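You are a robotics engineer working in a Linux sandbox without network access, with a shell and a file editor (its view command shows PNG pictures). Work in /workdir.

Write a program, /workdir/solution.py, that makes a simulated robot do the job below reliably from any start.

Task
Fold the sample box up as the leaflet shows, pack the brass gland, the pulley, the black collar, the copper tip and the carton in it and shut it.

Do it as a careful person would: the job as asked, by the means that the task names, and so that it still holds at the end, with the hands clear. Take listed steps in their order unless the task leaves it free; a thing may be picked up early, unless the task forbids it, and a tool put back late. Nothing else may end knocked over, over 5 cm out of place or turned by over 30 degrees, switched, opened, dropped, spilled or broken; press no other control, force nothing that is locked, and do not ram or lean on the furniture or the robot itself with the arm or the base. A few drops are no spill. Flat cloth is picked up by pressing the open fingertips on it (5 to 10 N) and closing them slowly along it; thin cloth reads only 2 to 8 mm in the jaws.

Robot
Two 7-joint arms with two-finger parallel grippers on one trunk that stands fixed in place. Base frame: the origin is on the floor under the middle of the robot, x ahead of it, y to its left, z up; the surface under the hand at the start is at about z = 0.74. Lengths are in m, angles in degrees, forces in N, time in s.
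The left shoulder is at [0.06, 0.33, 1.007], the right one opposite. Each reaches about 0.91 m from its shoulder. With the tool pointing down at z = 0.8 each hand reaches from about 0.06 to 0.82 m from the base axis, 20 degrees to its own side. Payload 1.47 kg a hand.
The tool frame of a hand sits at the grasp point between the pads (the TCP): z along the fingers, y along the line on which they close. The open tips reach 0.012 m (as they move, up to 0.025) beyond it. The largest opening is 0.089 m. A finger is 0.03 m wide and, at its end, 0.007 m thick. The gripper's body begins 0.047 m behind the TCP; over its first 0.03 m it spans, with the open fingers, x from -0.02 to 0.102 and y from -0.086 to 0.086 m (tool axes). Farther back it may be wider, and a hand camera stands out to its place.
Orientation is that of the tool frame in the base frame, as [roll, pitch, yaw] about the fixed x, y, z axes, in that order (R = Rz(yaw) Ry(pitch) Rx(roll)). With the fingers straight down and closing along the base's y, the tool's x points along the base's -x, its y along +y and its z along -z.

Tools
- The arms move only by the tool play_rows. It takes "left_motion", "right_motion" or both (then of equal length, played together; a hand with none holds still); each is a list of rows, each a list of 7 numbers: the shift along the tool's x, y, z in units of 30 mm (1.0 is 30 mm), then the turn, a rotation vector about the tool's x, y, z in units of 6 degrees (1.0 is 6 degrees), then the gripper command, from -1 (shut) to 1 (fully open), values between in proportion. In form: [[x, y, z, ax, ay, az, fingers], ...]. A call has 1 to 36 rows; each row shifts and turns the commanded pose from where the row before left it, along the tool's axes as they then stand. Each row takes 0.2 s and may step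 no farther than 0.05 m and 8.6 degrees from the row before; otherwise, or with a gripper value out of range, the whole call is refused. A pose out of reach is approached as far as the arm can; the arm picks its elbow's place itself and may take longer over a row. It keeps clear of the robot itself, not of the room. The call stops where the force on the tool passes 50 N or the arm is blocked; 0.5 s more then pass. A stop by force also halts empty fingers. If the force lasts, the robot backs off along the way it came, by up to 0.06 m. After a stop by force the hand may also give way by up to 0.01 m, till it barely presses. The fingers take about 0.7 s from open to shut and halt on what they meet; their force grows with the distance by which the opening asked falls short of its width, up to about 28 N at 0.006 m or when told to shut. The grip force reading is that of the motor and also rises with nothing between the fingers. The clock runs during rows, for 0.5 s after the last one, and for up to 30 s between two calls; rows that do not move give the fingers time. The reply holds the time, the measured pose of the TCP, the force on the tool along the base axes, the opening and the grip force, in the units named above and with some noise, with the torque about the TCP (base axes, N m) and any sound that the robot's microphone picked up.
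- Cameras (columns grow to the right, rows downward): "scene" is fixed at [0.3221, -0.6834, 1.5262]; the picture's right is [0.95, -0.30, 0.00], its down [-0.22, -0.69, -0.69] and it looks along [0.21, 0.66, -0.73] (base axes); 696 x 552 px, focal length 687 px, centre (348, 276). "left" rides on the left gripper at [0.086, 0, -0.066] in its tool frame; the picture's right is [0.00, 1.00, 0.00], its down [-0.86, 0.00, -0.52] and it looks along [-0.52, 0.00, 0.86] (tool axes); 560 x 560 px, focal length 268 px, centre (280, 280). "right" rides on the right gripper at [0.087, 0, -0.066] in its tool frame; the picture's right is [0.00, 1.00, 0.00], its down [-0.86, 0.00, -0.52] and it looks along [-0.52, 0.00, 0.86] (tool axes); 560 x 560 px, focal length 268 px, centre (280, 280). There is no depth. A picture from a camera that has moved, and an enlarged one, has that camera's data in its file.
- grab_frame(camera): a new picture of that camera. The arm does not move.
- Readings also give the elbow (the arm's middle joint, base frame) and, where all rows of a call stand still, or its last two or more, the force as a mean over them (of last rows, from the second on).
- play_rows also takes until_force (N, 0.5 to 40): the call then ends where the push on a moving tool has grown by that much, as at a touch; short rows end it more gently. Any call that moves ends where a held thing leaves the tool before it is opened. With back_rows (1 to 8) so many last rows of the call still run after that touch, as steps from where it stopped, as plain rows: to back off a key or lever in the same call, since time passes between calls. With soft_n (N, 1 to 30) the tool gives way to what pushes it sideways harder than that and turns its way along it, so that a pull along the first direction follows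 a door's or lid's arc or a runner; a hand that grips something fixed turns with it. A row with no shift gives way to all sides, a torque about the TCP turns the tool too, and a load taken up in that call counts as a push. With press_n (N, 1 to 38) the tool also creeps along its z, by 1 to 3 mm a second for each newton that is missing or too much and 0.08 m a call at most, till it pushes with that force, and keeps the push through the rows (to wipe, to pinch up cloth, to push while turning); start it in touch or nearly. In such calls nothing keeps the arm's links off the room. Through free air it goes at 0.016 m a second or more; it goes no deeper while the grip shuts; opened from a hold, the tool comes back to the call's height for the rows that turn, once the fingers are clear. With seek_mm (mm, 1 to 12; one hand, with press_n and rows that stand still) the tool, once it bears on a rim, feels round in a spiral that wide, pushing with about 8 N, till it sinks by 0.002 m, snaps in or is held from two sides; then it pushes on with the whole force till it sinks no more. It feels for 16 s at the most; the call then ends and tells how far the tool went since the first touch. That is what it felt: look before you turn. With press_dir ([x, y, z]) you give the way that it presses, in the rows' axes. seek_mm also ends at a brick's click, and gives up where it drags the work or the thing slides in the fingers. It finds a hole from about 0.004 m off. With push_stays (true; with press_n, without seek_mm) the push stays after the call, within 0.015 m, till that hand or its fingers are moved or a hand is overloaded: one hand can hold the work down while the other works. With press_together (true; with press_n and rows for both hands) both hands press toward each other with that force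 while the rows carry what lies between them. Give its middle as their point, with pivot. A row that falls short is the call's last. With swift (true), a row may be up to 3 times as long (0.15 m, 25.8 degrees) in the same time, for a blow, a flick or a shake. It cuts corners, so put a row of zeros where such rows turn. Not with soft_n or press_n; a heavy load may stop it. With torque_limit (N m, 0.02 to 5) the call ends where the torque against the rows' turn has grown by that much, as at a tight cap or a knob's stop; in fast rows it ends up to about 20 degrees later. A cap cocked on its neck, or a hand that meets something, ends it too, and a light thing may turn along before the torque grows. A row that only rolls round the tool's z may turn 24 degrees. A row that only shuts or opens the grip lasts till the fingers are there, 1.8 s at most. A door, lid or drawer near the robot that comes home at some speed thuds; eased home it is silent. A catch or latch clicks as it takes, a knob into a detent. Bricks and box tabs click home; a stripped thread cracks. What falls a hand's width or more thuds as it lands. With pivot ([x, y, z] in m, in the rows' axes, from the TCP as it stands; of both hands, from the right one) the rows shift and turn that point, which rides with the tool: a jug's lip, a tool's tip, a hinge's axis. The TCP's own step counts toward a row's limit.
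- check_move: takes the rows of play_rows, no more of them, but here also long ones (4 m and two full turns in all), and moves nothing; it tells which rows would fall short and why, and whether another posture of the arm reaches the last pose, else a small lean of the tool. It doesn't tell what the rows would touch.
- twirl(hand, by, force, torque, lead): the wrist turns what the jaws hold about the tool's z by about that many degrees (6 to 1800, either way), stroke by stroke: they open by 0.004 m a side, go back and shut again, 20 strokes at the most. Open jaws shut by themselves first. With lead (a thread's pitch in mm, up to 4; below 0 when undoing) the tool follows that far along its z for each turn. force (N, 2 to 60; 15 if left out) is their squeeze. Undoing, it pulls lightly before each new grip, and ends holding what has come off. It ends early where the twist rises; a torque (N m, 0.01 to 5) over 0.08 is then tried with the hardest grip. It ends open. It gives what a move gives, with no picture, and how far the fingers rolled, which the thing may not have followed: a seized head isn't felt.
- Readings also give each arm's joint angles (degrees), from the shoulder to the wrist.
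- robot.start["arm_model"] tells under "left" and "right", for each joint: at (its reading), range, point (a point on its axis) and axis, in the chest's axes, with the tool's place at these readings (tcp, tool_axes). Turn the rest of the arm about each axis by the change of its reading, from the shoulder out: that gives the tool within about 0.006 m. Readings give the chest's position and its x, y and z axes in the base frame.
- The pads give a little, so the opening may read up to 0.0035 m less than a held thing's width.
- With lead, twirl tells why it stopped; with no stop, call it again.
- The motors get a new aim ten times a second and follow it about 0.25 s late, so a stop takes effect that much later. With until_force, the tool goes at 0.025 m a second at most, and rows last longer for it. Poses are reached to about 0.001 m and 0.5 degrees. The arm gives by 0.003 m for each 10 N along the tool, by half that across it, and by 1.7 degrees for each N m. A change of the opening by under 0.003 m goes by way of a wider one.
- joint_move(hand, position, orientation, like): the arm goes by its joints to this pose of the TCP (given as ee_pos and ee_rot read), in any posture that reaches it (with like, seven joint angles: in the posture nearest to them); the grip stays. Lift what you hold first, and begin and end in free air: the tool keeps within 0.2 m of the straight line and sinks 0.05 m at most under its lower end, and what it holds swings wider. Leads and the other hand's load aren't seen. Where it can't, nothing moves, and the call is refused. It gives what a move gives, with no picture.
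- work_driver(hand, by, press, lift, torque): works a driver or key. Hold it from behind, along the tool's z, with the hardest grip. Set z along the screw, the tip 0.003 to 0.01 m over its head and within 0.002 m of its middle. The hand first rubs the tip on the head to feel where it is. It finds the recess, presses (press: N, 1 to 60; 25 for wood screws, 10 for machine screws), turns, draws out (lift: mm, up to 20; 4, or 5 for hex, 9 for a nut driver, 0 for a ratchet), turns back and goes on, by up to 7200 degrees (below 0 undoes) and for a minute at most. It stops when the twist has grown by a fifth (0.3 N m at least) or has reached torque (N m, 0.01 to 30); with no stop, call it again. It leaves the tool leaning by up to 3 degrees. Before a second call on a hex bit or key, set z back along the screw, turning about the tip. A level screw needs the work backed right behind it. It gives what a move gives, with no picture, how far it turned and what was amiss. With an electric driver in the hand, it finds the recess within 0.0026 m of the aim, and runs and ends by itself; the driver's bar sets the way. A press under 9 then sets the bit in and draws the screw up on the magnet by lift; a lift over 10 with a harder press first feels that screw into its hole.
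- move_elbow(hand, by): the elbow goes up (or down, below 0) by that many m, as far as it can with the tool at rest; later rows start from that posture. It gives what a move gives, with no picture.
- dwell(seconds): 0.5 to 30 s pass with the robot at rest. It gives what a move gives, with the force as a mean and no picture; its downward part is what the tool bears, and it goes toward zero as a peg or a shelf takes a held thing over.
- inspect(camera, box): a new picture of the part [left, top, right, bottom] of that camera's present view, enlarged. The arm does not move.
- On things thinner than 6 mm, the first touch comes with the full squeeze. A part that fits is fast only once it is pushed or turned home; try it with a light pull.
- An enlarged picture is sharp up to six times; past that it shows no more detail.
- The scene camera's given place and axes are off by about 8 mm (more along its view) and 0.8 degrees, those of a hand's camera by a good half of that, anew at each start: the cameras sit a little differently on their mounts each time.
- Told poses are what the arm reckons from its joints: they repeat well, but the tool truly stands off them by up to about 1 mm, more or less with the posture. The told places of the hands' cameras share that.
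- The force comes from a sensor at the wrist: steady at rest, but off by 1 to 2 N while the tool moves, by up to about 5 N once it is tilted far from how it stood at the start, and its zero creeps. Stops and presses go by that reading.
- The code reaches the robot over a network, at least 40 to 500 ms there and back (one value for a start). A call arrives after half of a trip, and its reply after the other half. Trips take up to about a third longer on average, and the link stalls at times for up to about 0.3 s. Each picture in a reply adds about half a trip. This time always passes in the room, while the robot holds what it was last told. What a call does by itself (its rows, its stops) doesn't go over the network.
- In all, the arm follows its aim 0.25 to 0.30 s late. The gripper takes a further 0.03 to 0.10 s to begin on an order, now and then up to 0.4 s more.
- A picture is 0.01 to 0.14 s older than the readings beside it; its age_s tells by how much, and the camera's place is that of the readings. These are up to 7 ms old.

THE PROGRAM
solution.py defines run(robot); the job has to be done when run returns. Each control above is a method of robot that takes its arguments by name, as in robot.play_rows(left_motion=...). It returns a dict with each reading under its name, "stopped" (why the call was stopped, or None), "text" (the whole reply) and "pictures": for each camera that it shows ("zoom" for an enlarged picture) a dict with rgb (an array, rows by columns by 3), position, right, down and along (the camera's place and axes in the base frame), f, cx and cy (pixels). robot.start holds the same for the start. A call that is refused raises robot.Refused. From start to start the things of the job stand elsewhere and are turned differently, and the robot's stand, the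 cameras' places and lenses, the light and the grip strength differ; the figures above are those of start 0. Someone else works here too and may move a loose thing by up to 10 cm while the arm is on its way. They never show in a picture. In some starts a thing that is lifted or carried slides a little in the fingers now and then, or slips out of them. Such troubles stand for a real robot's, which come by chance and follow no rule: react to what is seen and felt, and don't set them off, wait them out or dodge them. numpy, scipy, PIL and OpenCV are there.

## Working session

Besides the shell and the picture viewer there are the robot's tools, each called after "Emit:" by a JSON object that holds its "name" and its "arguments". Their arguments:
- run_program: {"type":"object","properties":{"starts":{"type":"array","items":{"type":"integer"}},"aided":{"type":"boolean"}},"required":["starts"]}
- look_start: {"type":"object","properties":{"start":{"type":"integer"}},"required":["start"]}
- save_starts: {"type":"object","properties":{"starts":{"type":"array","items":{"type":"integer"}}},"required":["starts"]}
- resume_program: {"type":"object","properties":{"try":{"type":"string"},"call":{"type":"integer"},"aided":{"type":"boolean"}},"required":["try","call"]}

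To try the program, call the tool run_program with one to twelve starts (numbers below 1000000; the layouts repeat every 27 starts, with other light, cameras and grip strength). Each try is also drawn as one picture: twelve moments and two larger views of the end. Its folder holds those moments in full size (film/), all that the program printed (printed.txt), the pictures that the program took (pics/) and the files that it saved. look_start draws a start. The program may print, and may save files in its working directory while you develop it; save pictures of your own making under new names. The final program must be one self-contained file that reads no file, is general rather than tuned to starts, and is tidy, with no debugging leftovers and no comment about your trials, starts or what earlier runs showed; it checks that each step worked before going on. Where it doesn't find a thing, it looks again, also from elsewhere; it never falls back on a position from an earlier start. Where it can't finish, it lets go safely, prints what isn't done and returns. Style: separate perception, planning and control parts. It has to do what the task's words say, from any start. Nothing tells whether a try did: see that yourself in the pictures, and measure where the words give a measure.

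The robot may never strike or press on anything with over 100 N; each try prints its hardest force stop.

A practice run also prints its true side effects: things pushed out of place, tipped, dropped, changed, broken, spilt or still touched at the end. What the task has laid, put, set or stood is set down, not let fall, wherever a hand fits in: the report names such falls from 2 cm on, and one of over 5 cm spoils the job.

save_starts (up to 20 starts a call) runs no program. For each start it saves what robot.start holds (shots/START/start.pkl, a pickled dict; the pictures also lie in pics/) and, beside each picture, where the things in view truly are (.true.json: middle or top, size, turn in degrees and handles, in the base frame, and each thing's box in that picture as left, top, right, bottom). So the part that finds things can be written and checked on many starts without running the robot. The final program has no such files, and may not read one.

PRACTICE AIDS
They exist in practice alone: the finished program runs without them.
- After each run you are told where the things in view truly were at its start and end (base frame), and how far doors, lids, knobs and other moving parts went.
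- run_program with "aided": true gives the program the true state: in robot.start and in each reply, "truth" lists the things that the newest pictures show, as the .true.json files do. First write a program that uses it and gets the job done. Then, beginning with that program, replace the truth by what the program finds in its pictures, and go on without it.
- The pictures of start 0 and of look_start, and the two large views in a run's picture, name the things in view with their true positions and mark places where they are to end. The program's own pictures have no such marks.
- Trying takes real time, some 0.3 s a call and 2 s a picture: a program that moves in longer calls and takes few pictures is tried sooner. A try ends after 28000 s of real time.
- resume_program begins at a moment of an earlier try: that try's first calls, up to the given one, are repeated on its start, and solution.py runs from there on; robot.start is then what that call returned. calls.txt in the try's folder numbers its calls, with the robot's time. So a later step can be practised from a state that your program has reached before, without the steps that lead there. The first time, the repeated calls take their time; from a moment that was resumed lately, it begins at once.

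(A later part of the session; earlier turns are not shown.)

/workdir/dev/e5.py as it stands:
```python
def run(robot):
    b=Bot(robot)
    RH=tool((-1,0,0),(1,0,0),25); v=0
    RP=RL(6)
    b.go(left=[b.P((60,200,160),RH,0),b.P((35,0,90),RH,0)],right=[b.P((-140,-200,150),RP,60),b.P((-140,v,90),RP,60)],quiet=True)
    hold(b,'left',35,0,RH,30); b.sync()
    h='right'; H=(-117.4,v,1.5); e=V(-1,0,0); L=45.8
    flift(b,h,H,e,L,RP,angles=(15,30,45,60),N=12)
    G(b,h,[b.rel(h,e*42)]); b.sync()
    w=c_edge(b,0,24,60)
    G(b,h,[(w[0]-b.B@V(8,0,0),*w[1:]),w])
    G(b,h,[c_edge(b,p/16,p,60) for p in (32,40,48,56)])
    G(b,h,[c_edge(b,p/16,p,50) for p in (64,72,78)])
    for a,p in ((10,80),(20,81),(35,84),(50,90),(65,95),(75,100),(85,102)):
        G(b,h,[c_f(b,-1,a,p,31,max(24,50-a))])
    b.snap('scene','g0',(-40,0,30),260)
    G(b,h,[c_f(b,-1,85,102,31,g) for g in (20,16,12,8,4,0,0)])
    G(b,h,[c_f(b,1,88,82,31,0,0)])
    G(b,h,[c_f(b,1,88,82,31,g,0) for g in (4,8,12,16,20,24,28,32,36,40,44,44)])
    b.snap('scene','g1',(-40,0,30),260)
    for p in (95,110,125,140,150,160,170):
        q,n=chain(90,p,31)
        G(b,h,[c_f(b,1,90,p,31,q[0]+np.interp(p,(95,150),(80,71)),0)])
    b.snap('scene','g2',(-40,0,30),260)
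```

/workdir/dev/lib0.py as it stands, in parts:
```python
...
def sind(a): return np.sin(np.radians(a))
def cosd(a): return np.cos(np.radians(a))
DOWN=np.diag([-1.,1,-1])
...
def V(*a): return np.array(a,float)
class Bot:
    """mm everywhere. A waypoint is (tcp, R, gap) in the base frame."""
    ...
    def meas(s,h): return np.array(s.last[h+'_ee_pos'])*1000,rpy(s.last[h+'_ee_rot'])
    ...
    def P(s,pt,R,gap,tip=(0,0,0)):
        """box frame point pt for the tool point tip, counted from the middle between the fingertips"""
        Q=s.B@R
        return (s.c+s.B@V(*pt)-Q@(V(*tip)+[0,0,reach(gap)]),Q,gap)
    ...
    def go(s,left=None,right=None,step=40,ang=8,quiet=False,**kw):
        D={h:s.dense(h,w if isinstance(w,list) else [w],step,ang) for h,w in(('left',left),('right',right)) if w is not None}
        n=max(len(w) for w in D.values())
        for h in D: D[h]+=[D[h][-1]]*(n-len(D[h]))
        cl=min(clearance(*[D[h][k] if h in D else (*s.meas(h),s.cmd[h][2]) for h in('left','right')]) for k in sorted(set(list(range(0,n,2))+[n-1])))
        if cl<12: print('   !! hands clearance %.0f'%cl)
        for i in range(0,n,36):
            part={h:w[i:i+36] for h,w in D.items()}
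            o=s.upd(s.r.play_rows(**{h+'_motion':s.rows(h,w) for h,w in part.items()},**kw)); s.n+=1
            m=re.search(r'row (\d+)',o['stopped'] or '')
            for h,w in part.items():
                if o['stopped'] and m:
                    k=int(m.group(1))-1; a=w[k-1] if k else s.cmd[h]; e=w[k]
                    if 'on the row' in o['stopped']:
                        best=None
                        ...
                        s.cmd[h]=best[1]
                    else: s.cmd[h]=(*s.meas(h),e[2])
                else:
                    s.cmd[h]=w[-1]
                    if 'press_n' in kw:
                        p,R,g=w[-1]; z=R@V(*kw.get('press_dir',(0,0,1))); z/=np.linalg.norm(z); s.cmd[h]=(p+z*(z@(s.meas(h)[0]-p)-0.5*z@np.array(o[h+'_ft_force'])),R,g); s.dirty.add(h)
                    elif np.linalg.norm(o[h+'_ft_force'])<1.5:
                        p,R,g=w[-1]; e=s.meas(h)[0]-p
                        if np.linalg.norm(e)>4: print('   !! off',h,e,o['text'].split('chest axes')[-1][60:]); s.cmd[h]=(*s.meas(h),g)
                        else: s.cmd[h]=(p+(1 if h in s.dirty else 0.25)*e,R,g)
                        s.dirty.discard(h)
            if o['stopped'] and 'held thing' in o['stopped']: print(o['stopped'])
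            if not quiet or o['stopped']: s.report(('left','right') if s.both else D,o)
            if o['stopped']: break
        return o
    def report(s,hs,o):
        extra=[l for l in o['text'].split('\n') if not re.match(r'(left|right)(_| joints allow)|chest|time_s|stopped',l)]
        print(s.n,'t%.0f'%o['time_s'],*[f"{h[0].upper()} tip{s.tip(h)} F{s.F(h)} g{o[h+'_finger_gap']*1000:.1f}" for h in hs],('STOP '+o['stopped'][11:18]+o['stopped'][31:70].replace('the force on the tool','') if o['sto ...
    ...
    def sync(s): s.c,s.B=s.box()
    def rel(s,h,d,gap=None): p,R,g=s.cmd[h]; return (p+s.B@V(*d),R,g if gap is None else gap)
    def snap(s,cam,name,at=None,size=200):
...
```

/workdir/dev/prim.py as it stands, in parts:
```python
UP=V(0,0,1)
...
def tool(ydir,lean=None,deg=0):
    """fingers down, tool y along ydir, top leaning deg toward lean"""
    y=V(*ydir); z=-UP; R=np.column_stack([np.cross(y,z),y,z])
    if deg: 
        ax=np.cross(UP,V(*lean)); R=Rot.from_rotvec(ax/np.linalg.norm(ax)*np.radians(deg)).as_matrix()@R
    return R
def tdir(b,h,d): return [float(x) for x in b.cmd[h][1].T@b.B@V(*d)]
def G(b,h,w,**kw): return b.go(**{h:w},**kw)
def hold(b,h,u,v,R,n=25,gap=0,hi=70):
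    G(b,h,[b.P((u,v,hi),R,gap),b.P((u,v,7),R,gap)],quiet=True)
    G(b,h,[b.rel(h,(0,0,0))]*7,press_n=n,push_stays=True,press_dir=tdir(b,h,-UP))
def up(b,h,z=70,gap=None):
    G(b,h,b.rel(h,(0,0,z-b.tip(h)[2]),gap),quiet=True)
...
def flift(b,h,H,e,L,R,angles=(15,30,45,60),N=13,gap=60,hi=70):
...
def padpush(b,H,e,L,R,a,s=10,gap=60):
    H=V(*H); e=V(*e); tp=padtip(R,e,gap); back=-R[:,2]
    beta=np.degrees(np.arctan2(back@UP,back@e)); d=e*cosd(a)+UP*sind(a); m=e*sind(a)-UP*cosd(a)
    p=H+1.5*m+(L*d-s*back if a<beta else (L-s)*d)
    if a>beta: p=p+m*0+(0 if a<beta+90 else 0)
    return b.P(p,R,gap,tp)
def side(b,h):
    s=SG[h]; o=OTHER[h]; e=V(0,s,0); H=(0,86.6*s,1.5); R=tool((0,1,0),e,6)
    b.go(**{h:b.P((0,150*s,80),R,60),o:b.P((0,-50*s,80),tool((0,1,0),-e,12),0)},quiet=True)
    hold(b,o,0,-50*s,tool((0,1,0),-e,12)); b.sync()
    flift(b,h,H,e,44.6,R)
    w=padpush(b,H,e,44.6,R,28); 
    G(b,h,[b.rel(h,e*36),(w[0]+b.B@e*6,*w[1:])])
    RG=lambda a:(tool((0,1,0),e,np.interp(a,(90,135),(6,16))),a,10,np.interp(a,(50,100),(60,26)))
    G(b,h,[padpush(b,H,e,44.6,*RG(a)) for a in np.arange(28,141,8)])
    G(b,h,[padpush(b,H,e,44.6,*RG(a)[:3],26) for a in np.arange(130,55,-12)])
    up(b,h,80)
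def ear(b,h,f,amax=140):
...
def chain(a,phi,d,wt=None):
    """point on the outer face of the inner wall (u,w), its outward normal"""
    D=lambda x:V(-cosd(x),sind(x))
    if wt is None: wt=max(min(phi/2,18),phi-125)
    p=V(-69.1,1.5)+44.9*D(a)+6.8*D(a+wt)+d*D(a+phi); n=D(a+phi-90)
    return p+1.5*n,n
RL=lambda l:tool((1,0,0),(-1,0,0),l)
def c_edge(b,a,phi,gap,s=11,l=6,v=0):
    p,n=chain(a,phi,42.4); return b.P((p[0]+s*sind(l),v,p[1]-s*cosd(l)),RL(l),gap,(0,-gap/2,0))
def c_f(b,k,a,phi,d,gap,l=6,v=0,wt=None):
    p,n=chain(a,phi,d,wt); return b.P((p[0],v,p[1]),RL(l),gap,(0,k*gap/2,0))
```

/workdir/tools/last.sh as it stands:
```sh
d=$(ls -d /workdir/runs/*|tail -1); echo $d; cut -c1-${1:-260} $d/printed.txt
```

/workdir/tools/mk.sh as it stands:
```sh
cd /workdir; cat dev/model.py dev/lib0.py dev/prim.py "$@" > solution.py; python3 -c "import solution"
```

```bash
cd /workdir && head -16 runs/020_start11/printed.txt | cut -c1-220
```

```text
   !! off left [12.1 36.8 12.2] 
   !! off right [-17.5 -99.   31.3] 
   !! off left [11.2 33.4 89.6] 
3 t119 L tip[39.6 34.5 54.5] F[ 0.7 -0.3  0.1] g0.0  lbe=71 ls=64 rbe=69 rfe=65 lfe=65 rs=65 box(0,0,0;0,0)
5 t122 R tip[-140.2   -0.3    3.8] F[0.1 0.  0.6] g60.1 STOP row 3 ( changed by as muc lbe=71 ls=64 rfe=65 lfe=65 rbe=69 box(0,0,0;-0,0)
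7 t125 R tip[-127.5    1.3    4. ] F[-1.9 -0.3  3. ] g60.5  lbe=71 ls=64 lfe=65 rfe=65 rbe=69 box(6,-1,1;-0,0)
8 t127 R tip[-112.9    0.9    3.8] F[-2.1 -0.2  3.1] g60.5  lbe=71 ls=64 lfe=65 rfe=65 rbe=69 box(21,-1,1;-0,0)
  edge at [-142.8    0.9    0.6]
9 t128 R tip[-95.8   0.1  12.1] F[-0.   0.2 -0.2] g60.1  ls=64 lbe=71 lfe=65 rfe=65 rbe=69 box(36,1,1;0,0)
10 t130 R tip[-72.7   0.2  15.9] F[-0.   0.2 -0.5] g60.1  ls=64 lbe=71 rfe=65 lfe=65 rbe=69 box(36,1,1;0,0)
11 t131 R tip[-49.4   0.1  13.4] F[-0.   0.2 -0.3] g60.1  rfe=65 lfe=65 ls=64 lbe=71 rbe=69 box(36,1,1;0,0)
   !! hands clearance 9
12 t133 R tip[-28.1   1.9   6.5] F[-2.3 -0.2  3.9] g60.8  lfe=65 rfe=65 ls=64 lbe=71 rs=65 box(36,1,0;0,0)
13 t134 R tip[-69.    0.7   4.7] F[0.7 0.6 1.7] g60.5  lbe=71 lfe=65 rfe=65 ls=64 rbe=69 box(27,0,1;0,0)
14 t135 R tip[-129.5   -0.1    9.8] F[ 0.1  0.1 -0.5] g60.1  lbe=71 ls=64 lfe=65 rfe=65 rbe=69 box(-3,-1,1;-0,0)
15 t136 R tip[-111.7    0.4   35.1] F[ 0.1  0.  -0.4] g60.1  lbe=71 ls=64 lfe=65 rfe=65 rbe=69 box(-3,-1,1;-0,0)
```

```bash
cd /workdir && python3 - <<'EOF'
s=open('dev/lib0.py').read()
s=s.replace("""print('   !! off',h,e,o['text'].split('chest axes')[-1][60:]); s.cmd[h]=(*s.meas(h),g)""","""s.report(D,o); raise RuntimeError(f'off {h} {e}')""")
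s=s.replace("""        if cl<12: print('   !! hands clearance %.0f'%cl)
""","""        if cl<10: print('   !! hands clearance %.0f'%cl)
        if cl<2 and not getattr(s,'touch',False): raise RuntimeError('hands meet')
""")
open('dev/lib0.py','w').write(s)
s=open('dev/e5.py').read()
s=s.replace("RH=tool((-1,0,0),(1,0,0),25)","RH=tool((-1,0,0),(1,0.5,0),10)").replace("b.P((35,0,90),RH,0)","b.P((30,0,70),RH,0)").replace("hold(b,'left',35,0,RH,30)","hold(b,'left',30,0,RH,30)")
s=s.replace("""    w=c_edge(b,0,24,60)
""","""    up(b,'left',20); RH=tool((-1,0,0),(0.3,1,0),14)
    hold(b,'left',52,45,RH,25,hi=20); b.sync()
    w=c_edge(b,0,24,60)
""")
open('dev/e5.py','w').write(s)
EOF
sh tools/mk.sh dev/e5.py
```

```text
(no output)
```

Emit:
{"name": "resume_program", "arguments": {"try": "015_start11", "call": 59, "aided": true}}

```text
start 11: the program ran to its end; ended at 166 s after 39 calls; force stops 0; side effects: sample box is still touched; sample box roll is still touched; sample box inner is still touched; picture: runs/021_start11/film.png
truly, at the start (base frame, m): sample box middle [0.503, 0.021, 0.741], turned -101.0 degrees; brass gland middle [0.526, 0.219, 0.753], turned -54.0 degrees; sample box inside top [0.505, 0.021, 0.743], turned -101.0 degrees; pulley middle [0.592, 0.441, 0.75], turned -177.0 degrees; black collar middle [0.609, 0.279, 0.749], turned 46.0 degrees; copper tip middle [0.416, -0.266, 0.755], turned 46.0 degrees; carton middle [0.558, -0.275, 0.751], turned 36.0 degrees; sample box right side middle [0.483, -0.086, 0.741], turned to 0.0 degrees (shut 90.0, open 0.0); sample box right front ear middle [0.39, -0.069, 0.741], turned to -0.0 degrees (shut 90.0, open 0.0); sample box right back ear middle [0.572, -0.103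, 0.741], turned to 0.0 degrees (shut 90.0, open 0.0); sample box left front ear middle [0.43, 0.146, 0.741], turned to -0.0 degrees (shut 90.0, open 0.0); sample box left side middle [0.523, 0.128, 0.741], turned to 0.0 degrees (shut 90.0, open 0.0); sample box front wall middle [0.413, 0.038, 0.741], turned to -0.0 degrees (shut 90.0, open 0.0); sample box wall top middle [0.387, 0.043, 0.741], turned to -0.0 degrees (shut 90.0, open 0.0); sample box inner wall middle [0.362, 0.047, 0.741], turned to 0.0 degrees (shut 90.0, open 0.0); sample box back wall middle [0.593, 0.004, 0.741], turned to -0.0 degrees (shut 90.0, open 0.0)
truly, at the end (base frame, m): sample box middle [0.521, 0.02, 0.741], turned -101.0 degrees; brass gland middle [0.526, 0.219, 0.753], turned -54.0 degrees; sample box inside top [0.522, 0.02, 0.743], turned -101.0 degrees; pulley middle [0.592, 0.441, 0.75], turned -177.0 degrees; black collar middle [0.609, 0.279, 0.749], turned 46.0 degrees; copper tip middle [0.416, -0.266, 0.755], turned 46.0 degrees; carton middle [0.558, -0.275, 0.751], turned 36.0 degrees; sample box left back ear middle [0.608, 0.072, 0.768], turned to 66.9 degrees (shut 90.0, open 0.0); sample box wall top middle [0.459, 0.032, 0.789], turned to 33.7 degrees (shut 90.0, open 0.0); sample box inner wall middle [0.482, 0.027, 0.791], turned to 53.3 degrees (shut 90.0, open 0.0); sample box front wall middle [0.455, 0.033, 0.764], turned to 94.8 degrees (shut 90.0, open 0.0); sample box back wall middle [0.611, 0.003, 0.741], turned to 0.3 degrees (shut 90.0, open 0.0); sample box left side middle [0.538, 0.109, 0.764], turned to 79.5 degrees (shut 90.0, open 0.0); sample box left front ear middle [0.484, 0.096, 0.768], turned to 123.7 degrees (shut 90.0, open 0.0);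 sample box right front ear middle [0.459, -0.036, 0.768], turned to 122.8 degrees (shut 90.0, open 0.0); sample box right back ear middle [0.581, -0.06, 0.768], turned to 69.0 degrees (shut 90.0, open 0.0)
truly, parts that move: sample box right side turns from 90 (shut) to 0 (open) degrees: 0 at the start, 0 to 70.7 on the way, 70.7 at the end; sample box right front ear turns from 90 (shut) to 0 (open) degrees: -0 at the start, -0 to 122.8 on the way, 122.8 at the end; sample box right back ear turns from 90 (shut) to 0 (open) degrees: 0 at the start, 0 to 69.2 on the way, 69 at the end; sample box left front ear turns from 90 (shut) to 0 (open) degrees: -0 at the start, -0 to 123.7 on the way, 123.7 at the end; sample box left side turns from 90 (shut) to 0 (open) degrees: 0 at the start, 0 to 79.5 on the way, 79.5 at the end; sample box front wall turns from 90 (shut) to 0 (open) degrees: -0 at the start, -0.1 to 96.3 on the way, 94.8 at the end; sample box wall top turns from 90 (shut) to 0 (open) degrees: -0 at the start, -0 to 33.7 on the way, 33.7 at the end; sample box inner wall turns from 90 (shut) to 0 (open) degrees: 0 at the start, 0 to 60.7 on the way, 53.3 at the end
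 fw=5 ls=64 lfe=65 rfe=65 rbe=69 box(1,-1,0;0,0)
19 t142 R tip[-102.1    1.1   42.7] F[-3.7 -0.4  1. ] g50.4  lbe=67 iw=47 wt=21 fw=9 ls=64 lfe=65 rfe=65 rbe=69 box(2,-1,0;0,0)
20 t144 R tip[-101.6    0.9   46.3] F[-2.7  0.5 -0.2] g40.7  lbe=67 iw=47 wt=21 fw=13 ls=64 lfe=65 rfe=65 rbe=69 box(2,-2,0;0,0)
21 t145 R tip[-98.5   0.2  54.1] F[-3.1 -0.1 -0.6] g30.2  lbe=67 iw=47 wt=22 fw=22 ls=64 lfe=65 rfe=65 rbe=69 box(2,-2,0;0,0)
22 t146 R tip[-85.4   0.4  63.1] F[-3.4 -1.2  1.2] g24.8  lbe=67 iw=49 wt=23 fw=36 ls=64 lfe=65 rfe=65 rbe=69 box(3,-1,0;0,0)
23 t147 R tip[-65.9   0.6  67. ] F[-3.4 -1.4  3.3] g24.8  lbe=67 iw=54 wt=26 fw=50 ls=64 lfe=69 rfe=69 rbe=69 box(3,-1,0;0,0)
24 t148 R tip[-48.    0.9  65.9] F[-2.3  0.2  4. ] g24.8  lbe=67 iw=58 wt=26 fw=65 ls=65 lfe=83 rfe=82 rbe=69 box(3,-1,0;0,0)
25 t148 R tip[-35.7   0.9  63.2] F[-1.2 -1.   6.6] g24.8  iw=58 lbe=67 wt=25 fw=78 ls=66 lfe=100 rfe=99 rbe=69 box(3,-1,0;0,0)
26 t149 R tip[-26.3   1.4  57.3] F[-1.  -1.4  5.2] g25.2  iw=56 lbe=67 wt=24 fw=92 ls=70 lfe=119 rfe=118 rs=71 box(3,-1,0;0,0)
28 t152 R tip[-34.3   2.   60.2] F[ 2.9 -0.6 10.1] g0.0  iw=57 lbe=67 wt=23 fw=89 ls=70 lfe=113 rfe=112 rbe=69 box(3,-1,0;0,0)
stopped in row 1 (right hand): the held thing left the tool; the commanded pose is now the measured one
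29 t153 R tip[-35.8   2.5  64. ] F[-0.6  0.1  2.3] g0.0 STOP row 1 (the held thing left the tool; the comma iw=52 lbe=67 wt=21 fw=90 ls=70 lfe=108 rfe=107 rbe=69 box(3,-1,0;0,0)
30 t156 R tip[-58.9   0.8  62. ] F[1.  0.8 5.2] g43.9  lbe=67 iw=54 wt=21 fw=90 ls=71 lfe=109 rfe=108 rbe=69 box(3,-1,0;0,0)
32 t158 R tip[-53.5   0.8  58.3] F[ 2.2 -0.4  9.1] g44.3  lbe=67 iw=55 wt=21 fw=96 ls=73 lfe=118 rfe=117 rbe=69 box(3,-1,0;0,0)
33 t159 R tip[-49.    1.1  55.6] F[ 4.8 -2.3 16.8] g42.5  iw=56 lbe=67 wt=21 fw=96 ls=74 lfe=119 rfe=118 rbe=69 box(3,-1,0;0,0)
34 t160 R tip[-45.    1.4  53.5] F[ 8.7 -4.8 23.9] g37.1  iw=59 lbe=67 wt=21 fw=96 ls=75 lfe=120 rfe=119 rbe=69 box(3,-1,0;0,0)
35 t162 R tip[-44.6   1.5  53. ] F[ 7.2 -7.6 33.2] g29.2  iw=61 lbe=67 wt=22 fw=96 ls=76 lfe=121 rfe=120 rbe=69 box(3,-1,0;0,0)
36 t163 R tip[-46.1   2.3  52.6] F[ 5.  -9.9 39.1] g25.2  iw=60 lbe=67 wt=24 fw=96 ls=78 lfe=122 rfe=121 rbe=69 box(3,-1,0;0,0)
37 t165 R tip[-48.    3.3  52.2] F[  3.9 -10.   43.6] g21.2  lbe=67 iw=59 wt=27 fw=95 ls=78 lfe=122 rfe=122 rbe=69 box(3,-1,0;0,0)
38 t166 R tip[-49.9   4.2  51.9] F[  3.1 -10.5  47.2] g16.9  lbe=67 wt=33 iw=54 fw=95 ls=79 lfe=124 rfe=123 rbe=69 box(3,-1,0;0,0)
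```

```bash
cd /workdir && sh tools/last.sh 170 | head -18
```

```text
/workdir/runs/021_start11
3 t120 L tip[32.6 -1.4  2.6] F[-8.6  5.  29.9] g0.0  lbe=71 rbe=69 ls=64 rs=65 lfe=65 box(2,-2,0;0,0)
5 t122 R tip[-140.3   -0.5    4. ] F[-0.1  0.2 -0.3] g60.1 STOP row 3 ( changed by as muc lbe=71 rbe=69 rfe=65 lfe=65 ls=64 box(1,0,0;0,0)
7 t124 R tip[-133.9   -0.2    4.1] F[0.1 0.  0.2] g60.1 STOP row 4 ( changed by as muc lbe=71 rbe=69 lfe=65 rfe=65 ls=64 box(1,-1,0;0,0)
8 t126 R tip[-128.3    0.     3.5] F[-9.8 -1.2  3.7] g61.9  lbe=71 rbe=69 lfe=65 rfe=65 ls=64 box(4,-1,0;-0,0)
  edge at [-158.2   -0.1    0.7]
9 t128 R tip[-125.9   -0.6   12.4] F[-11.4  -1.    0.4] g61.9  iw=4 wt=4 fw=2 lbe=71 rbe=69 lfe=65 rfe=65 ls=64 box(5,-1,0;-0,0)
10 t129 R tip[-121.    -0.7   24.7] F[-12.2  -1.8   2.1] g62.3  iw=11 wt=11 fw=3 lbe=71 rbe=69 lfe=65 rfe=65 ls=64 box(6,-1,0;0,0)
11 t131 R tip[-112.8   -0.2   34.9] F[-11.9  -3.    5.2] g62.3  iw=22 wt=21 lbe=71 rbe=69 lfe=65 rfe=65 ls=64 box(7,-1,0;0,0)
12 t132 R tip[-99.8  -0.   44.7] F[-8.1 -4.3  8.3] g61.9  iw=45 wt=20 lbe=71 lfe=65 rfe=65 rbe=69 ls=64 box(7,-1,0;0,0)
13 t134 R tip[-136.8    0.1   41.2] F[-0.   0.1 -0.4] g60.1  iw=18 wt=6 lbe=71 rbe=69 ls=64 lfe=65 rs=65 box(7,-1,0;0,0)
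16 t138 L tip[54.6 43.4  4.9] F[-7.   4.1 25.1] g0.0  lbe=67 iw=18 wt=6 ls=64 rfe=65 lfe=65 rbe=69 box(-1,4,0;-0,0)
17 t139 R tip[-129.     0.3   11.2] F[-1.5  0.1 -0.2] g60.1  iw=18 wt=6 lbe=67 ls=64 lfe=65 rfe=65 rbe=69 box(1,-1,0;0,0)
18 t141 R tip[-113.     0.4   35.2] F[-3.4 -1.   0.3] g60.5  iw=35 lbe=67 wt=15 fw=5 ls=64 lfe=65 rfe=65 rbe=69 box(1,-1,0;0,0)
19 t142 R tip[-102.1    1.1   42.7] F[-3.7 -0.4  1. ] g50.4  lbe=67 iw=47 wt=21 fw=9 ls=64 lfe=65 rfe=65 rbe=69 box(2,-1,0;0,0)
20 t144 R tip[-101.6    0.9   46.3] F[-2.7  0.5 -0.2] g40.7  lbe=67 iw=47 wt=21 fw=13 ls=64 lfe=65 rfe=65 rbe=69 box(2,-2,0;0,0)
21 t145 R tip[-98.5   0.2  54.1] F[-3.1 -0.1 -0.6] g30.2  lbe=67 iw=47 wt=22 fw=22 ls=64 lfe=65 rfe=65 rbe=69 box(2,-2,0;0,0)
22 t146 R tip[-85.4   0.4  63.1] F[-3.4 -1.2  1.2] g24.8  lbe=67 iw=49 wt=23 fw=36 ls=64 lfe=65 rfe=65 rbe=69 box(3,-1,0;0,0)
```

```bash
cd /workdir && grep -n "" runs/021_start11/calls.txt | sed -n 70,82p; cat >> dev/prim.py <<'EOF'
def servo(b,h,wps,lim=6,**kw):
    off=getattr(b,'off',np.zeros(3))
    o=G(b,h,[(p+off,R,g) for p,R,g in wps],**kw)
    if o['stopped'] and 'held thing' in o['stopped']: o=G(b,h,[(wps[-1][0]+off,*wps[-1][1:])],**kw)
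    e=b.cmd[h][0]-b.meas(h)[0]; b.off=e*min(1,lim/max(np.linalg.norm(e),1e-6))
    return o
EOF
cat > dev/e6.py <<'EOF'
def run(robot):
    b=Bot(robot); v=0; h='right'
    w=c_edge(b,0,24,60)
    G(b,h,[(w[0]-b.B@V(8,0,0),*w[1:]),w])
    servo(b,h,[c_edge(b,p/16,p,60) for p in (32,40,48,56)])
    servo(b,h,[c_edge(b,p/16,p,50) for p in (64,72,78)])
    for a,p in ((10,80),(20,83),(32,90),(45,100),(56,110),(66,118)):
        servo(b,h,[c_f(b,-1,a,p,30,max(24,50-a))])
    b.snap('scene','g0',(-40,0,30),260)
    servo(b,h,[c_f(b,-1,66,118,30,g) for g in (20,16,12,8,4,0,0)])
    servo(b,h,[c_f(b,1,66,104,30,0,0)])
    servo(b,h,[c_f(b,1,66,104,30,g,0) for g in (4,8,12,16,20,24,28,32,36,40,44,44)])
    b.snap('scene','g1',(-40,0,30),260)
    for a,p in ((69,118),(72,130),(75,142),(78,152),(82,162),(86,170)):
        q,n=chain(a,p,30)
        servo(b,h,[c_f(b,1,a,p,30,q[0]+74+44*cosd(a),0)])
    b.snap('scene','g2',(-40,0,30),260)
EOF
sh tools/mk.sh dev/e6.py
```

```text
70:70 130.7 s play_rows
71:71 132.2 s play_rows
72:72 134.0 s play_rows
73:73 134.9 s play_rows
74:74 136.1 s play_rows
75:75 138.2 s play_rows
76:76 139.3 s play_rows
77:77 140.8 s play_rows
78:78 142.1 s play_rows
79:79 143.5 s play_rows
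80:80 144.9 s play_rows
81:81 145.8 s play_rows
82:82 146.7 s play_rows
```

Emit:
{"name": "resume_program", "arguments": {"try": "021_start11", "call": 75, "aided": true}}

```text
start 11: the program ran to its end; ended at 164 s after 22 calls; force stops 0; side effects: sample box is still touched; sample box inner is still touched; picture: runs/022_start11/film.png
truly, at the start (base frame, m): sample box middle [0.503, 0.021, 0.741], turned -101.0 degrees; brass gland middle [0.526, 0.219, 0.753], turned -54.0 degrees; sample box inside top [0.505, 0.021, 0.743], turned -101.0 degrees; pulley middle [0.592, 0.441, 0.75], turned -177.0 degrees; black collar middle [0.609, 0.279, 0.749], turned 46.0 degrees; copper tip middle [0.416, -0.266, 0.755], turned 46.0 degrees; carton middle [0.558, -0.275, 0.751], turned 36.0 degrees; sample box right side middle [0.483, -0.086, 0.741], turned to 0.0 degrees (shut 90.0, open 0.0); sample box right front ear middle [0.39, -0.069, 0.741], turned to -0.0 degrees (shut 90.0, open 0.0); sample box right back ear middle [0.572, -0.103, 0.741], turned to 0.0 degrees (shut 90.0, open 0.0); sample box left front ear middle [0.43, 0.146, 0.741], turned to -0.0 degrees (shut 90.0, open 0.0); sample box left side middle [0.523, 0.128, 0.741], turned to 0.0 degrees (shut 90.0, open 0.0); sample box front wall middle [0.413, 0.038, 0.741], turned to -0.0 degrees (shut 90.0, open 0.0); sample box wall top middle [0.387, 0.043, 0.741], turned to -0.0 degrees (shut 90.0, open 0.0); sample box inner wall middle [0.362, 0.047, 0.741], turned to 0.0 degrees (shut 90.0, open 0.0); sample box back wall middle [0.593, 0.004, 0.741], turned to -0.0 degrees (shut 90.0, open 0.0)
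truly, at the end (base frame, m): sample box middle [0.525, 0.02, 0.741], turned -100.0 degrees; brass gland middle [0.526, 0.219, 0.753], turned -54.0 degrees; sample box inside top [0.527, 0.02, 0.743], turned -100.0 degrees; pulley middle [0.592, 0.441, 0.75], turned -177.0 degrees; black collar middle [0.609, 0.279, 0.749], turned 46.0 degrees; copper tip middle [0.416, -0.266, 0.755], turned 46.0 degrees; carton middle [0.558, -0.275, 0.751], turned 36.0 degrees; sample box inner wall middle [0.437, 0.037, 0.761], turned to 82.7 degrees (shut 90.0, open 0.0); sample box left back ear middle [0.613, 0.078, 0.771], turned to 66.9 degrees (shut 90.0, open 0.0); sample box front wall middle [0.436, 0.037, 0.748], turned to 15.5 degrees (shut 90.0, open 0.0); sample box wall top middle [0.415, 0.041, 0.757], turned to 80.1 degrees (shut 90.0, open 0.0); sample box back wall middle [0.616, 0.004, 0.741], turned to 0.2 degrees (shut 90.0, open 0.0); sample box left front ear middle [0.475, 0.099, 0.773], turned to 92.8 degrees (shut 90.0, open 0.0); sample box right front ear middle [0.45, -0.035, 0.773], turned to 92.8 degrees (shut 90.0, open 0.0); sample box left side middle [0.543, 0.114, 0.763], turned to 68.7 degrees (shut 90.0, open 0.0); sample box right back ear middle [0.586, -0.064, 0.771], turned to 69.0 degrees (shut 90.0, open 0.0)
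truly, parts that move: sample box right side turns from 90 (shut) to 0 (open) degrees: 0 at the start, 0 to 65.3 on the way, 65.3 at the end; sample box right front ear turns from 90 (shut) to 0 (open) degrees: -0 at the start, -0 to 115.7 on the way, 92.8 at the end; sample box right back ear turns from 90 (shut) to 0 (open) degrees: 0 at the start, 0 to 69.2 on the way, 69 at the end; sample box left front ear turns from 90 (shut) to 0 (open) degrees: -0 at the start, -0 to 116.5 on the way, 92.8 at the end; sample box left side turns from 90 (shut) to 0 (open) degrees: 0 at the start, 0 to 75.8 on the way, 68.7 at the end; sample box front wall turns from 90 (shut) to 0 (open) degrees: -0 at the start, -0.1 to 76.8 on the way, 15.5 at the end; sample box wall top turns from 90 (shut) to 0 (open) degrees: -0 at the start, -0 to 80.1 on the way, 80.1 at the end; sample box inner wall turns from 90 (shut) to 0 (open) degrees: 0 at the start, 0 to 82.7 on the way, 82.7 at the end
1 t139 R tip[-128.8   -0.2   11.5] F[-1.   0.2  0. ] g60.1  iw=18 wt=6 lbe=67 ls=64 lfe=65 rfe=65 rbe=69 box(1,-1,0;0,0)
2 t141 R tip[-113.3    0.8   34.4] F[-3.1 -0.2  0.1] g60.5  iw=35 lbe=67 wt=15 fw=5 ls=64 lfe=65 rfe=65 rbe=69 box(1,-1,0;0,0)
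3 t142 R tip[-101.5    0.5   42.5] F[-3.8 -0.2  1.2] g50.4  lbe=67 iw=47 wt=21 fw=9 ls=64 lfe=65 rfe=65 rbe=69 box(2,-2,0;0,0)
4 t144 R tip[-99.9  -0.3  43.8] F[-3.1  0.2 -0.4] g40.7  iw=48 lbe=67 wt=22 fw=13 ls=64 lfe=65 rfe=65 rbe=69 box(2,-2,0;1,0)
5 t144 R tip[-97.7  -0.6  51.8] F[-3.3 -0.  -0.5] g30.2  iw=47 lbe=67 wt=22 fw=22 ls=64 lfe=65 rfe=65 rbe=69 box(3,-1,0;1,0)
6 t146 R tip[-84.6   0.2  59.6] F[-4.5 -1.5  2.2] g25.2  iw=52 lbe=67 wt=24 fw=35 ls=64 lfe=65 rfe=65 rbe=69 box(3,-1,0;1,0)
7 t147 R tip[-67.4   0.6  61. ] F[-3.9 -2.   4.2] g25.2  iw=61 lbe=67 wt=29 fw=46 ls=64 lfe=72 rfe=71 rbe=69 box(3,-1,0;1,0)
8 t148 R tip[-55.    0.8  59.1] F[-4.  -3.1  9.6] g25.2  iw=68 lbe=67 wt=30 fw=55 ls=67 lfe=86 rfe=86 rbe=69 box(3,-1,0;1,0)
9 t149 R tip[-43.    1.1  53.2] F[-1.  -0.6 10.8] g26.6  iw=67 lbe=67 wt=30 fw=76 ls=71 lfe=116 rfe=115 rbe=69 box(3,-1,0;1,0)
11 t152 R tip[-51.3   1.2  60.3] F[ 2.5 -6.  24.2] g5.8  lbe=67 iw=72 wt=29 fw=60 ls=69 lfe=95 rfe=94 rbe=69 box(3,-1,0;1,0)
12 t152 R tip[-56.5   0.9  61.3] F[ 0.3 -4.2 15.8] g2.5  lbe=67 iw=73 wt=29 fw=53 ls=70 lfe=86 rfe=86 rbe=69 box(3,-1,0;1,0)
13 t156 R tip[-82.7  -0.3  50.5] F[-0.7 -0.4  0.2] g43.9  iw=47 lbe=67 wt=17 fw=36 ls=68 lfe=65 rfe=65 rbe=69 box(3,-1,0;0,0)
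15 t157 R tip[-74.1   0.5  49.9] F[-3.5 -0.5  4.9] g34.9  iw=65 lbe=67 wt=24 fw=43 ls=68 lfe=66 rfe=66 rbe=69 box(3,-1,0;0,0)
16 t158 R tip[-72.9   0.9  44.7] F[-7.2 -4.4 11.6] g34.6  iw=77 lbe=67 wt=30 fw=39 lfe=75 ls=72 rfe=75 rbe=69 box(3,-1,0;0,0)
17 t160 R tip[-77.2   1.5  39.4] F[-17.4  -8.1  22.2] g33.8  iw=78 lbe=67 wt=35 fw=30 lfe=71 ls=76 rfe=70 rbe=69 box(4,-1,0;0,0)
18 t161 R tip[-66.8   1.1  27.7] F[-3.4  0.1  4.9] g24.8  iw=80 lbe=67 fw=21 wt=74 lfe=95 rfe=95 ls=71 rbe=69 box(8,-0,0;1,0)
19 t162 R tip[-68.3   0.7  26.3] F[-2.   1.9  3.9] g22.3  iw=80 lbe=67 fw=17 wt=74 lfe=92 rfe=92 ls=69 rbe=69 box(8,-0,0;1,0)
20 t164 R tip[-67.9  -0.4  22.6] F[-2.1  1.8  4.6] g18.0  iw=83 lbe=67 fw=16 wt=80 lfe=93 rfe=93 ls=69 rbe=69 box(7,-1,0;1,0)
```

```bash
cd /workdir && head -22 runs/015_start11/printed.txt | cut -c1-170; cat > dev/e7.py <<'EOF'
def run(robot):
    b=Bot(robot); h='right'; s=-1; e=V(0,s,0); H=(0,86.6*s,1.5)
    RG=lambda a:(tool((0,1,0),e,np.interp(a,(90,135),(6,16))),a,10,26)
    for N in (10,18,26,34):
        G(b,h,[padpush(b,H,e,44.6,*RG(a)) for a in (110,122,134)],quiet=True)
        n=-e*sind(138)+UP*cosd(138)
        G(b,h,[b.rel(h,(0,0,0))]*8,press_n=N,press_dir=tdir(b,h,n))
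        G(b,h,[padpush(b,H,e,44.6,*RG(a)) for a in np.arange(130,55,-12)])
EOF
sh tools/mk.sh dev/e7.py; sed -n 14,20p runs/015_start11/calls.txt
```

```text
5 t10 L tip[ 0.8 49.3  2.1] F[-7.   5.  24.9] g0.0   box(1,-1,0;0,0)
7 t13 R tip[  -0.3 -108.2    3.6] F[-0.2 -0.2  0.3] g60.5 STOP row 3 ( changed by as muc  box(0,0,0;-0,0)
9 t16 R tip[   1.1 -101.3    3.6] F[-0.2 -2.1  1. ] g60.8 STOP row 5 ( changed by as muc  box(0,0,0;0,0)
10 t17 R tip[  1.  -99.6   3.2] F[ -1.2 -12.8   4.7] g62.6   box(0,0,0;-0,0)
  edge at [   0.9 -129.5    0.6]
11 t19 R tip[  1.7 -98.   12. ] F[ -0.4 -12.5  -0.6] g62.3  rs=11 box(1,0,0;-0,0)
12 t20 R tip[  1.6 -92.9  23.8] F[  0.4 -14.7   2.8] g63.4  rs=27 box(2,1,0;-0,0)
13 t22 R tip[  1.7 -83.7  35.6] F[ -1.  -11.7   6.4] g62.6  rs=47 box(2,1,0;-0,0)
14 t23 R tip[  1.7 -71.2  44.5] F[-1.4 -8.3  9.3] g62.3  rs=67 box(2,1,0;-0,0)
15 t24 R tip[   0.1 -103.2   15.8] F[-0.4 -0.1  0.4] g60.5  rs=30 box(2,1,0;-0,0)
16 t28 R tip[  0.5 -48.6  30.8] F[-1.3 -2.6  3.8] g26.3  rs=134 box(2,1,0;-0,0)
17 t30 R tip[  0.2 -97.8  30.5] F[-0.3 -0.3  0.1] g26.3  rs=67 box(2,1,0;-0,0)
22 t38 R tip[  0.9 -48.5   2.6] F[-4.7 -6.8 24.3] g0.0  rs=67 box(1,1,0;-0,0)
24 t41 L tip[ -0.6 108.7   3. ] F[ 0.3 -0.3  0.1] g60.1 STOP row 3 (he force on the tool changed by as much rs=67 box(1,0,0;0,0)
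26 t44 L tip[  0.5 101.6   3. ] F[ 0.4  1.2 -0.3] g60.5 STOP row 5 (he force on the tool changed by as much rs=67 box(1,1,0;0,0)
27 t46 L tip[  0.9 100.2   2.9] F[-0.4 12.   1.8] g62.3  rs=67 box(1,0,0;0,0)
  edge at [  0.7 130.1   0.2]
28 t47 L tip[ 0.7 98.6 12.4] F[ 0.7 13.4 -0.8] g62.6  ls=13 rs=67 box(1,0,0;0,0)
29 t48 L tip[ 1.  93.2 24.9] F[-0. 13.  3.] g62.6  ls=30 rs=67 box(1,0,0;-0,0)
30 t50 L tip[ 1.3 83.7 36.6] F[-1.4 10.4  6.7] g62.3  rs=67 ls=50 box(1,0,0;-0,0)
31 t52 L tip[ 1.3 70.9 44.7] F[-2.9  7.4  9. ] g61.9  rs=67 ls=70 box(1,0,0;-0,0)
32 t53 L tip[ -0.3 100.4  15. ] F[ 0.1 -0.1  0.1] g60.1  ls=32 rs=67 box(1,0,0;-0,0)
14 23.2 s play_rows
15 24.3 s play_rows
16 28.1 s play_rows
17 30.3 s play_rows
18 31.5 s play_rows
19 32.6 s play_rows
20 34.0 s play_rows
```

Emit:
{"name": "resume_program", "arguments": {"try": "015_start11", "call": 17, "aided": true}}

```text
start 11: the program crashed; ended at 54 s after 12 calls; force stops 0; side effects: sample box is still touched; picture: runs/023_start11/film.png
truly, at the start (base frame, m): sample box middle [0.503, 0.021, 0.741], turned -101.0 degrees; brass gland middle [0.526, 0.219, 0.753], turned -54.0 degrees; sample box inside top [0.505, 0.021, 0.743], turned -101.0 degrees; pulley middle [0.592, 0.441, 0.75], turned -177.0 degrees; black collar middle [0.609, 0.279, 0.749], turned 46.0 degrees; copper tip middle [0.416, -0.266, 0.755], turned 46.0 degrees; carton middle [0.558, -0.275, 0.751], turned 36.0 degrees; sample box right side middle [0.483, -0.086, 0.741], turned to 0.0 degrees (shut 90.0, open 0.0); sample box right front ear middle [0.39, -0.069, 0.741], turned to -0.0 degrees (shut 90.0, open 0.0); sample box right back ear middle [0.572, -0.103, 0.741], turned to 0.0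 degrees (shut 90.0, open 0.0); sample box left front ear middle [0.43, 0.146, 0.741], turned to -0.0 degrees (shut 90.0, open 0.0); sample box left side middle [0.523, 0.128, 0.741], turned to 0.0 degrees (shut 90.0, open 0.0); sample box front wall middle [0.413, 0.038, 0.741], turned to -0.0 degrees (shut 90.0, open 0.0); sample box wall top middle [0.387, 0.043, 0.741], turned to -0.0 degrees (shut 90.0, open 0.0); sample box inner wall middle [0.362, 0.047, 0.741], turned to 0.0 degrees (shut 90.0, open 0.0); sample box back wall middle [0.593, 0.004, 0.741], turned to -0.0 degrees (shut 90.0, open 0.0)
truly, at the end (base frame, m): sample box middle [0.507, 0.021, 0.741], turned -101.0 degrees; brass gland middle [0.526, 0.219, 0.753], turned -54.0 degrees; sample box inside top [0.508, 0.02, 0.743], turned -101.0 degrees; pulley middle [0.592, 0.441, 0.75], turned -177.0 degrees; black collar middle [0.609, 0.279, 0.749], turned 46.0 degrees; copper tip middle [0.416, -0.266, 0.755], turned 46.0 degrees; carton middle [0.558, -0.275, 0.751], turned 36.0 degrees; sample box right side middle [0.49, -0.067, 0.764], turned to 83.9 degrees (shut 90.0, open 0.0); sample box left side middle [0.527, 0.128, 0.741], turned to 0.1 degrees (shut 90.0, open 0.0); sample box right front ear middle [0.4, -0.068, 0.762], turned to -38.8 degrees (shut 90.0, open 0.0); sample box right back ear middle [0.571, -0.098, 0.762], turned to -38.9 degrees (shut 90.0, open 0.0); sample box left back ear middle [0.616, 0.111, 0.742], turned to 0.1 degrees (shut 90.0, open 0.0); sample box back wall middle [0.597, 0.004, 0.741], turned to 0.1 degrees (shut 90.0, open 0.0); sample box front wall middle [0.416, 0.038, 0.742], turned to 0.0 degrees (shut 90.0, open 0.0); sample box left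 front ear middle [0.434, 0.145, 0.742], turned to 0.0 degrees (shut 90.0, open 0.0); sample box wall top middle [0.391, 0.042, 0.742], turned to -0.0 degrees (shut 90.0, open 0.0)
truly, parts that move: sample box right side turns from 90 (shut) to 0 (open) degrees: 0 at the start, 0 to 161.3 on the way, 83.9 at the end; sample box right front ear turns from 90 (shut) to 0 (open) degrees: -0 at the start, -78.9 to -0 on the way, -38.8 at the end; sample box right back ear turns from 90 (shut) to 0 (open) degrees: 0 at the start, -78.9 to 0.1 on the way, -38.9 at the end; sample box left front ear turns from 90 (shut) to 0 (open) degrees: -0 at the start, -0 to -0 on the way, 0 at the end; sample box left side turns from 90 (shut) to 0 (open) degrees: 0 at the start, 0 to 0.1 on the way, 0.1 at the end; sample box front wall turns from 90 (shut) to 0 (open) degrees: -0 at the start, -0 to -0 on the way, 0 at the end; sample box wall top turns from 90 (shut) to 0 (open) degrees: -0 at the start, -0 to -0 on the way, -0 at the end; sample box inner wall turns from 90 (shut) to 0 (open) degrees: 0 at the start, 0 to 0 on the way, 0 at the end
2 t34 R tip[  1.1 -48.4  28.5] F[-1.  -6.1  5.3] g27.4  rs=138 rbe=-6 rfe=-6 box(0,0,0;0,0)
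3 t36 R tip[  0.  -99.3  31.1] F[-0.1 -0.5  0.3] g26.3  rs=76 rbe=-1 rfe=-1 box(0,0,0;0,0)
5 t40 R tip[  0.3 -44.6  25.9] F[-2.2 -9.4 10.5] g27.7  rs=145 rbe=-22 rfe=-22 box(0,-1,0;0,0)
6 t42 R tip[ -0.  -99.1  32.7] F[-0.5 -0.5  0.3] g26.3  rs=81 rbe=-7 rfe=-7 box(0,-1,0;0,0)
8 t45 R tip[  0.  -42.1  22. ] F[ -4.6 -11.5  14.2] g28.1  rs=152 rbe=-48 rfe=-48 box(0,-1,0;0,0)
9 t48 R tip[ -0.3 -99.4  32.2] F[-0.6 -0.3  0.2] g26.3  rs=85 rbe=-25 rfe=-25 box(0,-1,0;0,0)
11 t52 R tip[  0.3 -39.3  16.8] F[ -6.3 -19.8  23.3] g29.2  rs=161 rfe=-79 rbe=-79 box(1,0,0;0,0)
12 t54 R tip[  -0.2 -101.6   34.3] F[-0.4 -0.5  0.1] g26.3  rs=84 rfe=-39 rbe=-39 box(1,0,0;0,0)
Traceback (most recent call last):
  File "solution.py", line 240, in run
    G(b,h,[padpush(b,H,e,44.6,*RG(a)) for a in np.arange(130,55,-12)])
    ~^^^^^^^^^^^^^^^^^^^^^^^^^^^^^^^^^^^^^^^^^^^^^^^^^^^^^^^^^^^^^^^^^
  File "solution.py", line 167, in G
    def G(b,h,w,**kw): return b.go(**{h:w},**kw)
                              ~~~~^^^^^^^^^^^^^^
  File "solution.py", line 125, in go
    if np.linalg.norm(e)>4: s.report(D,o); raise RuntimeError(f'off {h} {e}')
                                           ^^^^^^^^^^^^^^^^^^^^^^^^^^^^^^^^^^
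RuntimeError: off right [-1.  -3.9  4.3]
```

```bash
cd /workdir && python3 - <<'EOF'
s=open('dev/prim.py').read()
s=s.replace("""    G(b,h,[padpush(b,H,e,44.6,*RG(a)[:3],26) for a in np.arange(130,55,-12)])
    up(b,h,80)""","""    G(b,h,[b.rel(h,(0,0,0))]*8,press_n=18,press_dir=tdir(b,h,-e*sind(138)+UP*cosd(138)))
    G(b,h,[padpush(b,H,e,44.6,*RG(a)[:3],26) for a in np.arange(130,55,-12)])
    up(b,h,80)""")
s=s.replace("wt=max(min(phi/2,18),phi-125)","wt=np.interp(phi,(0,44,100,112,150,180),(0,22,30,35,72,90))")
open('dev/prim.py','w').write(s)
s=open('dev/lib0.py').read()
s=s.replace("if np.linalg.norm(e)>4: s.report","if np.linalg.norm(e)>(12 if h in s.dirty else 4): s.report")
open('dev/lib0.py','w').write(s)
EOF
cat > dev/e8.py <<'EOF'
def sides(b):
    b.go(left=(V(380,400,1000),DOWN,89),right=(V(330,-480,1000),DOWN,89),quiet=True)
    b.snap('scene','f0'); b.sync()
    side(b,'right'); up(b,'left',80); b.sync()
    side(b,'left'); b.sync()
    ear(b,'left',-1); ear(b,'left',1,150)
    up(b,'right',80)
    b.go(right=b.P((0,-150,80),DOWN,0),left=b.P((0,50,80),tool((0,1,0),(0,1,0),12),0),quiet=True)
    hold(b,'left',0,50,tool((0,1,0),(0,1,0),12),15); b.sync()
    ear(b,'right',-1); ear(b,'right',1,150)
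    up(b,'left',80)
def frontlift(b):
    RH=tool((-1,0,0),(1,0.5,0),10); v=0
    RP=RL(6)
    b.go(left=[b.P((30,120,100),RH,0),b.P((30,0,70),RH,0)],right=[b.P((-140,-150,120),RP,60),b.P((-140,v,90),RP,60)],quiet=True)
    hold(b,'left',30,0,RH,30); b.sync()
    h='right'; H=(-117.4,v,1.5); e=V(-1,0,0); L=45.8
    flift(b,h,H,e,L,RP,angles=(15,30,45,60),N=12)
    G(b,h,[b.rel(h,e*42)]); b.sync()
    up(b,'left',20); RH=tool((-1,0,0),(0.3,1,0),14)
    hold(b,'left',48,42,RH,25,hi=20); b.sync()
def roll(b):
    h='right'; w=c_edge(b,0,24,60); b.off=np.zeros(3)
    G(b,h,[(w[0]-b.B@V(8,0,0),*w[1:]),w])
    servo(b,h,[c_edge(b,p/16,p,60) for p in (32,40,48,56)])
    servo(b,h,[c_edge(b,p/16,p,50) for p in (64,72,78)])
    for a,p in ((10,80),(20,83),(35,88),(50,95),(65,103),(78,112)):
        servo(b,h,[c_f(b,-1,a,p,30,max(24,50-a))])
    b.snap('scene','g0',(-40,0,30),260)
    servo(b,h,[c_f(b,-1,78,114,30,g) for g in (20,16,12,8,4,0,0)])
    servo(b,h,[c_f(b,1,80,92,30,0,0)])
    servo(b,h,[c_f(b,1,80,92,30,g,0) for g in (4,8,12,16,20,24,28,32,36,40,44,48,48)])
    b.snap('scene','g1',(-40,0,30),260)
    for a,p in ((80,110),(81,125),(82,140),(84,152),(86,162),(88,170)):
        q,n=chain(a,p,30)
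        servo(b,h,[c_f(b,1,a,p,30,q[0]+74+44*cosd(a),0)])
    b.snap('scene','g2',(-40,0,30),260)
def run(robot):
    b=Bot(robot); sides(b); frontlift(b); roll(b)
EOF
sh tools/mk.sh dev/e8.py
```

```text
(no output)
```

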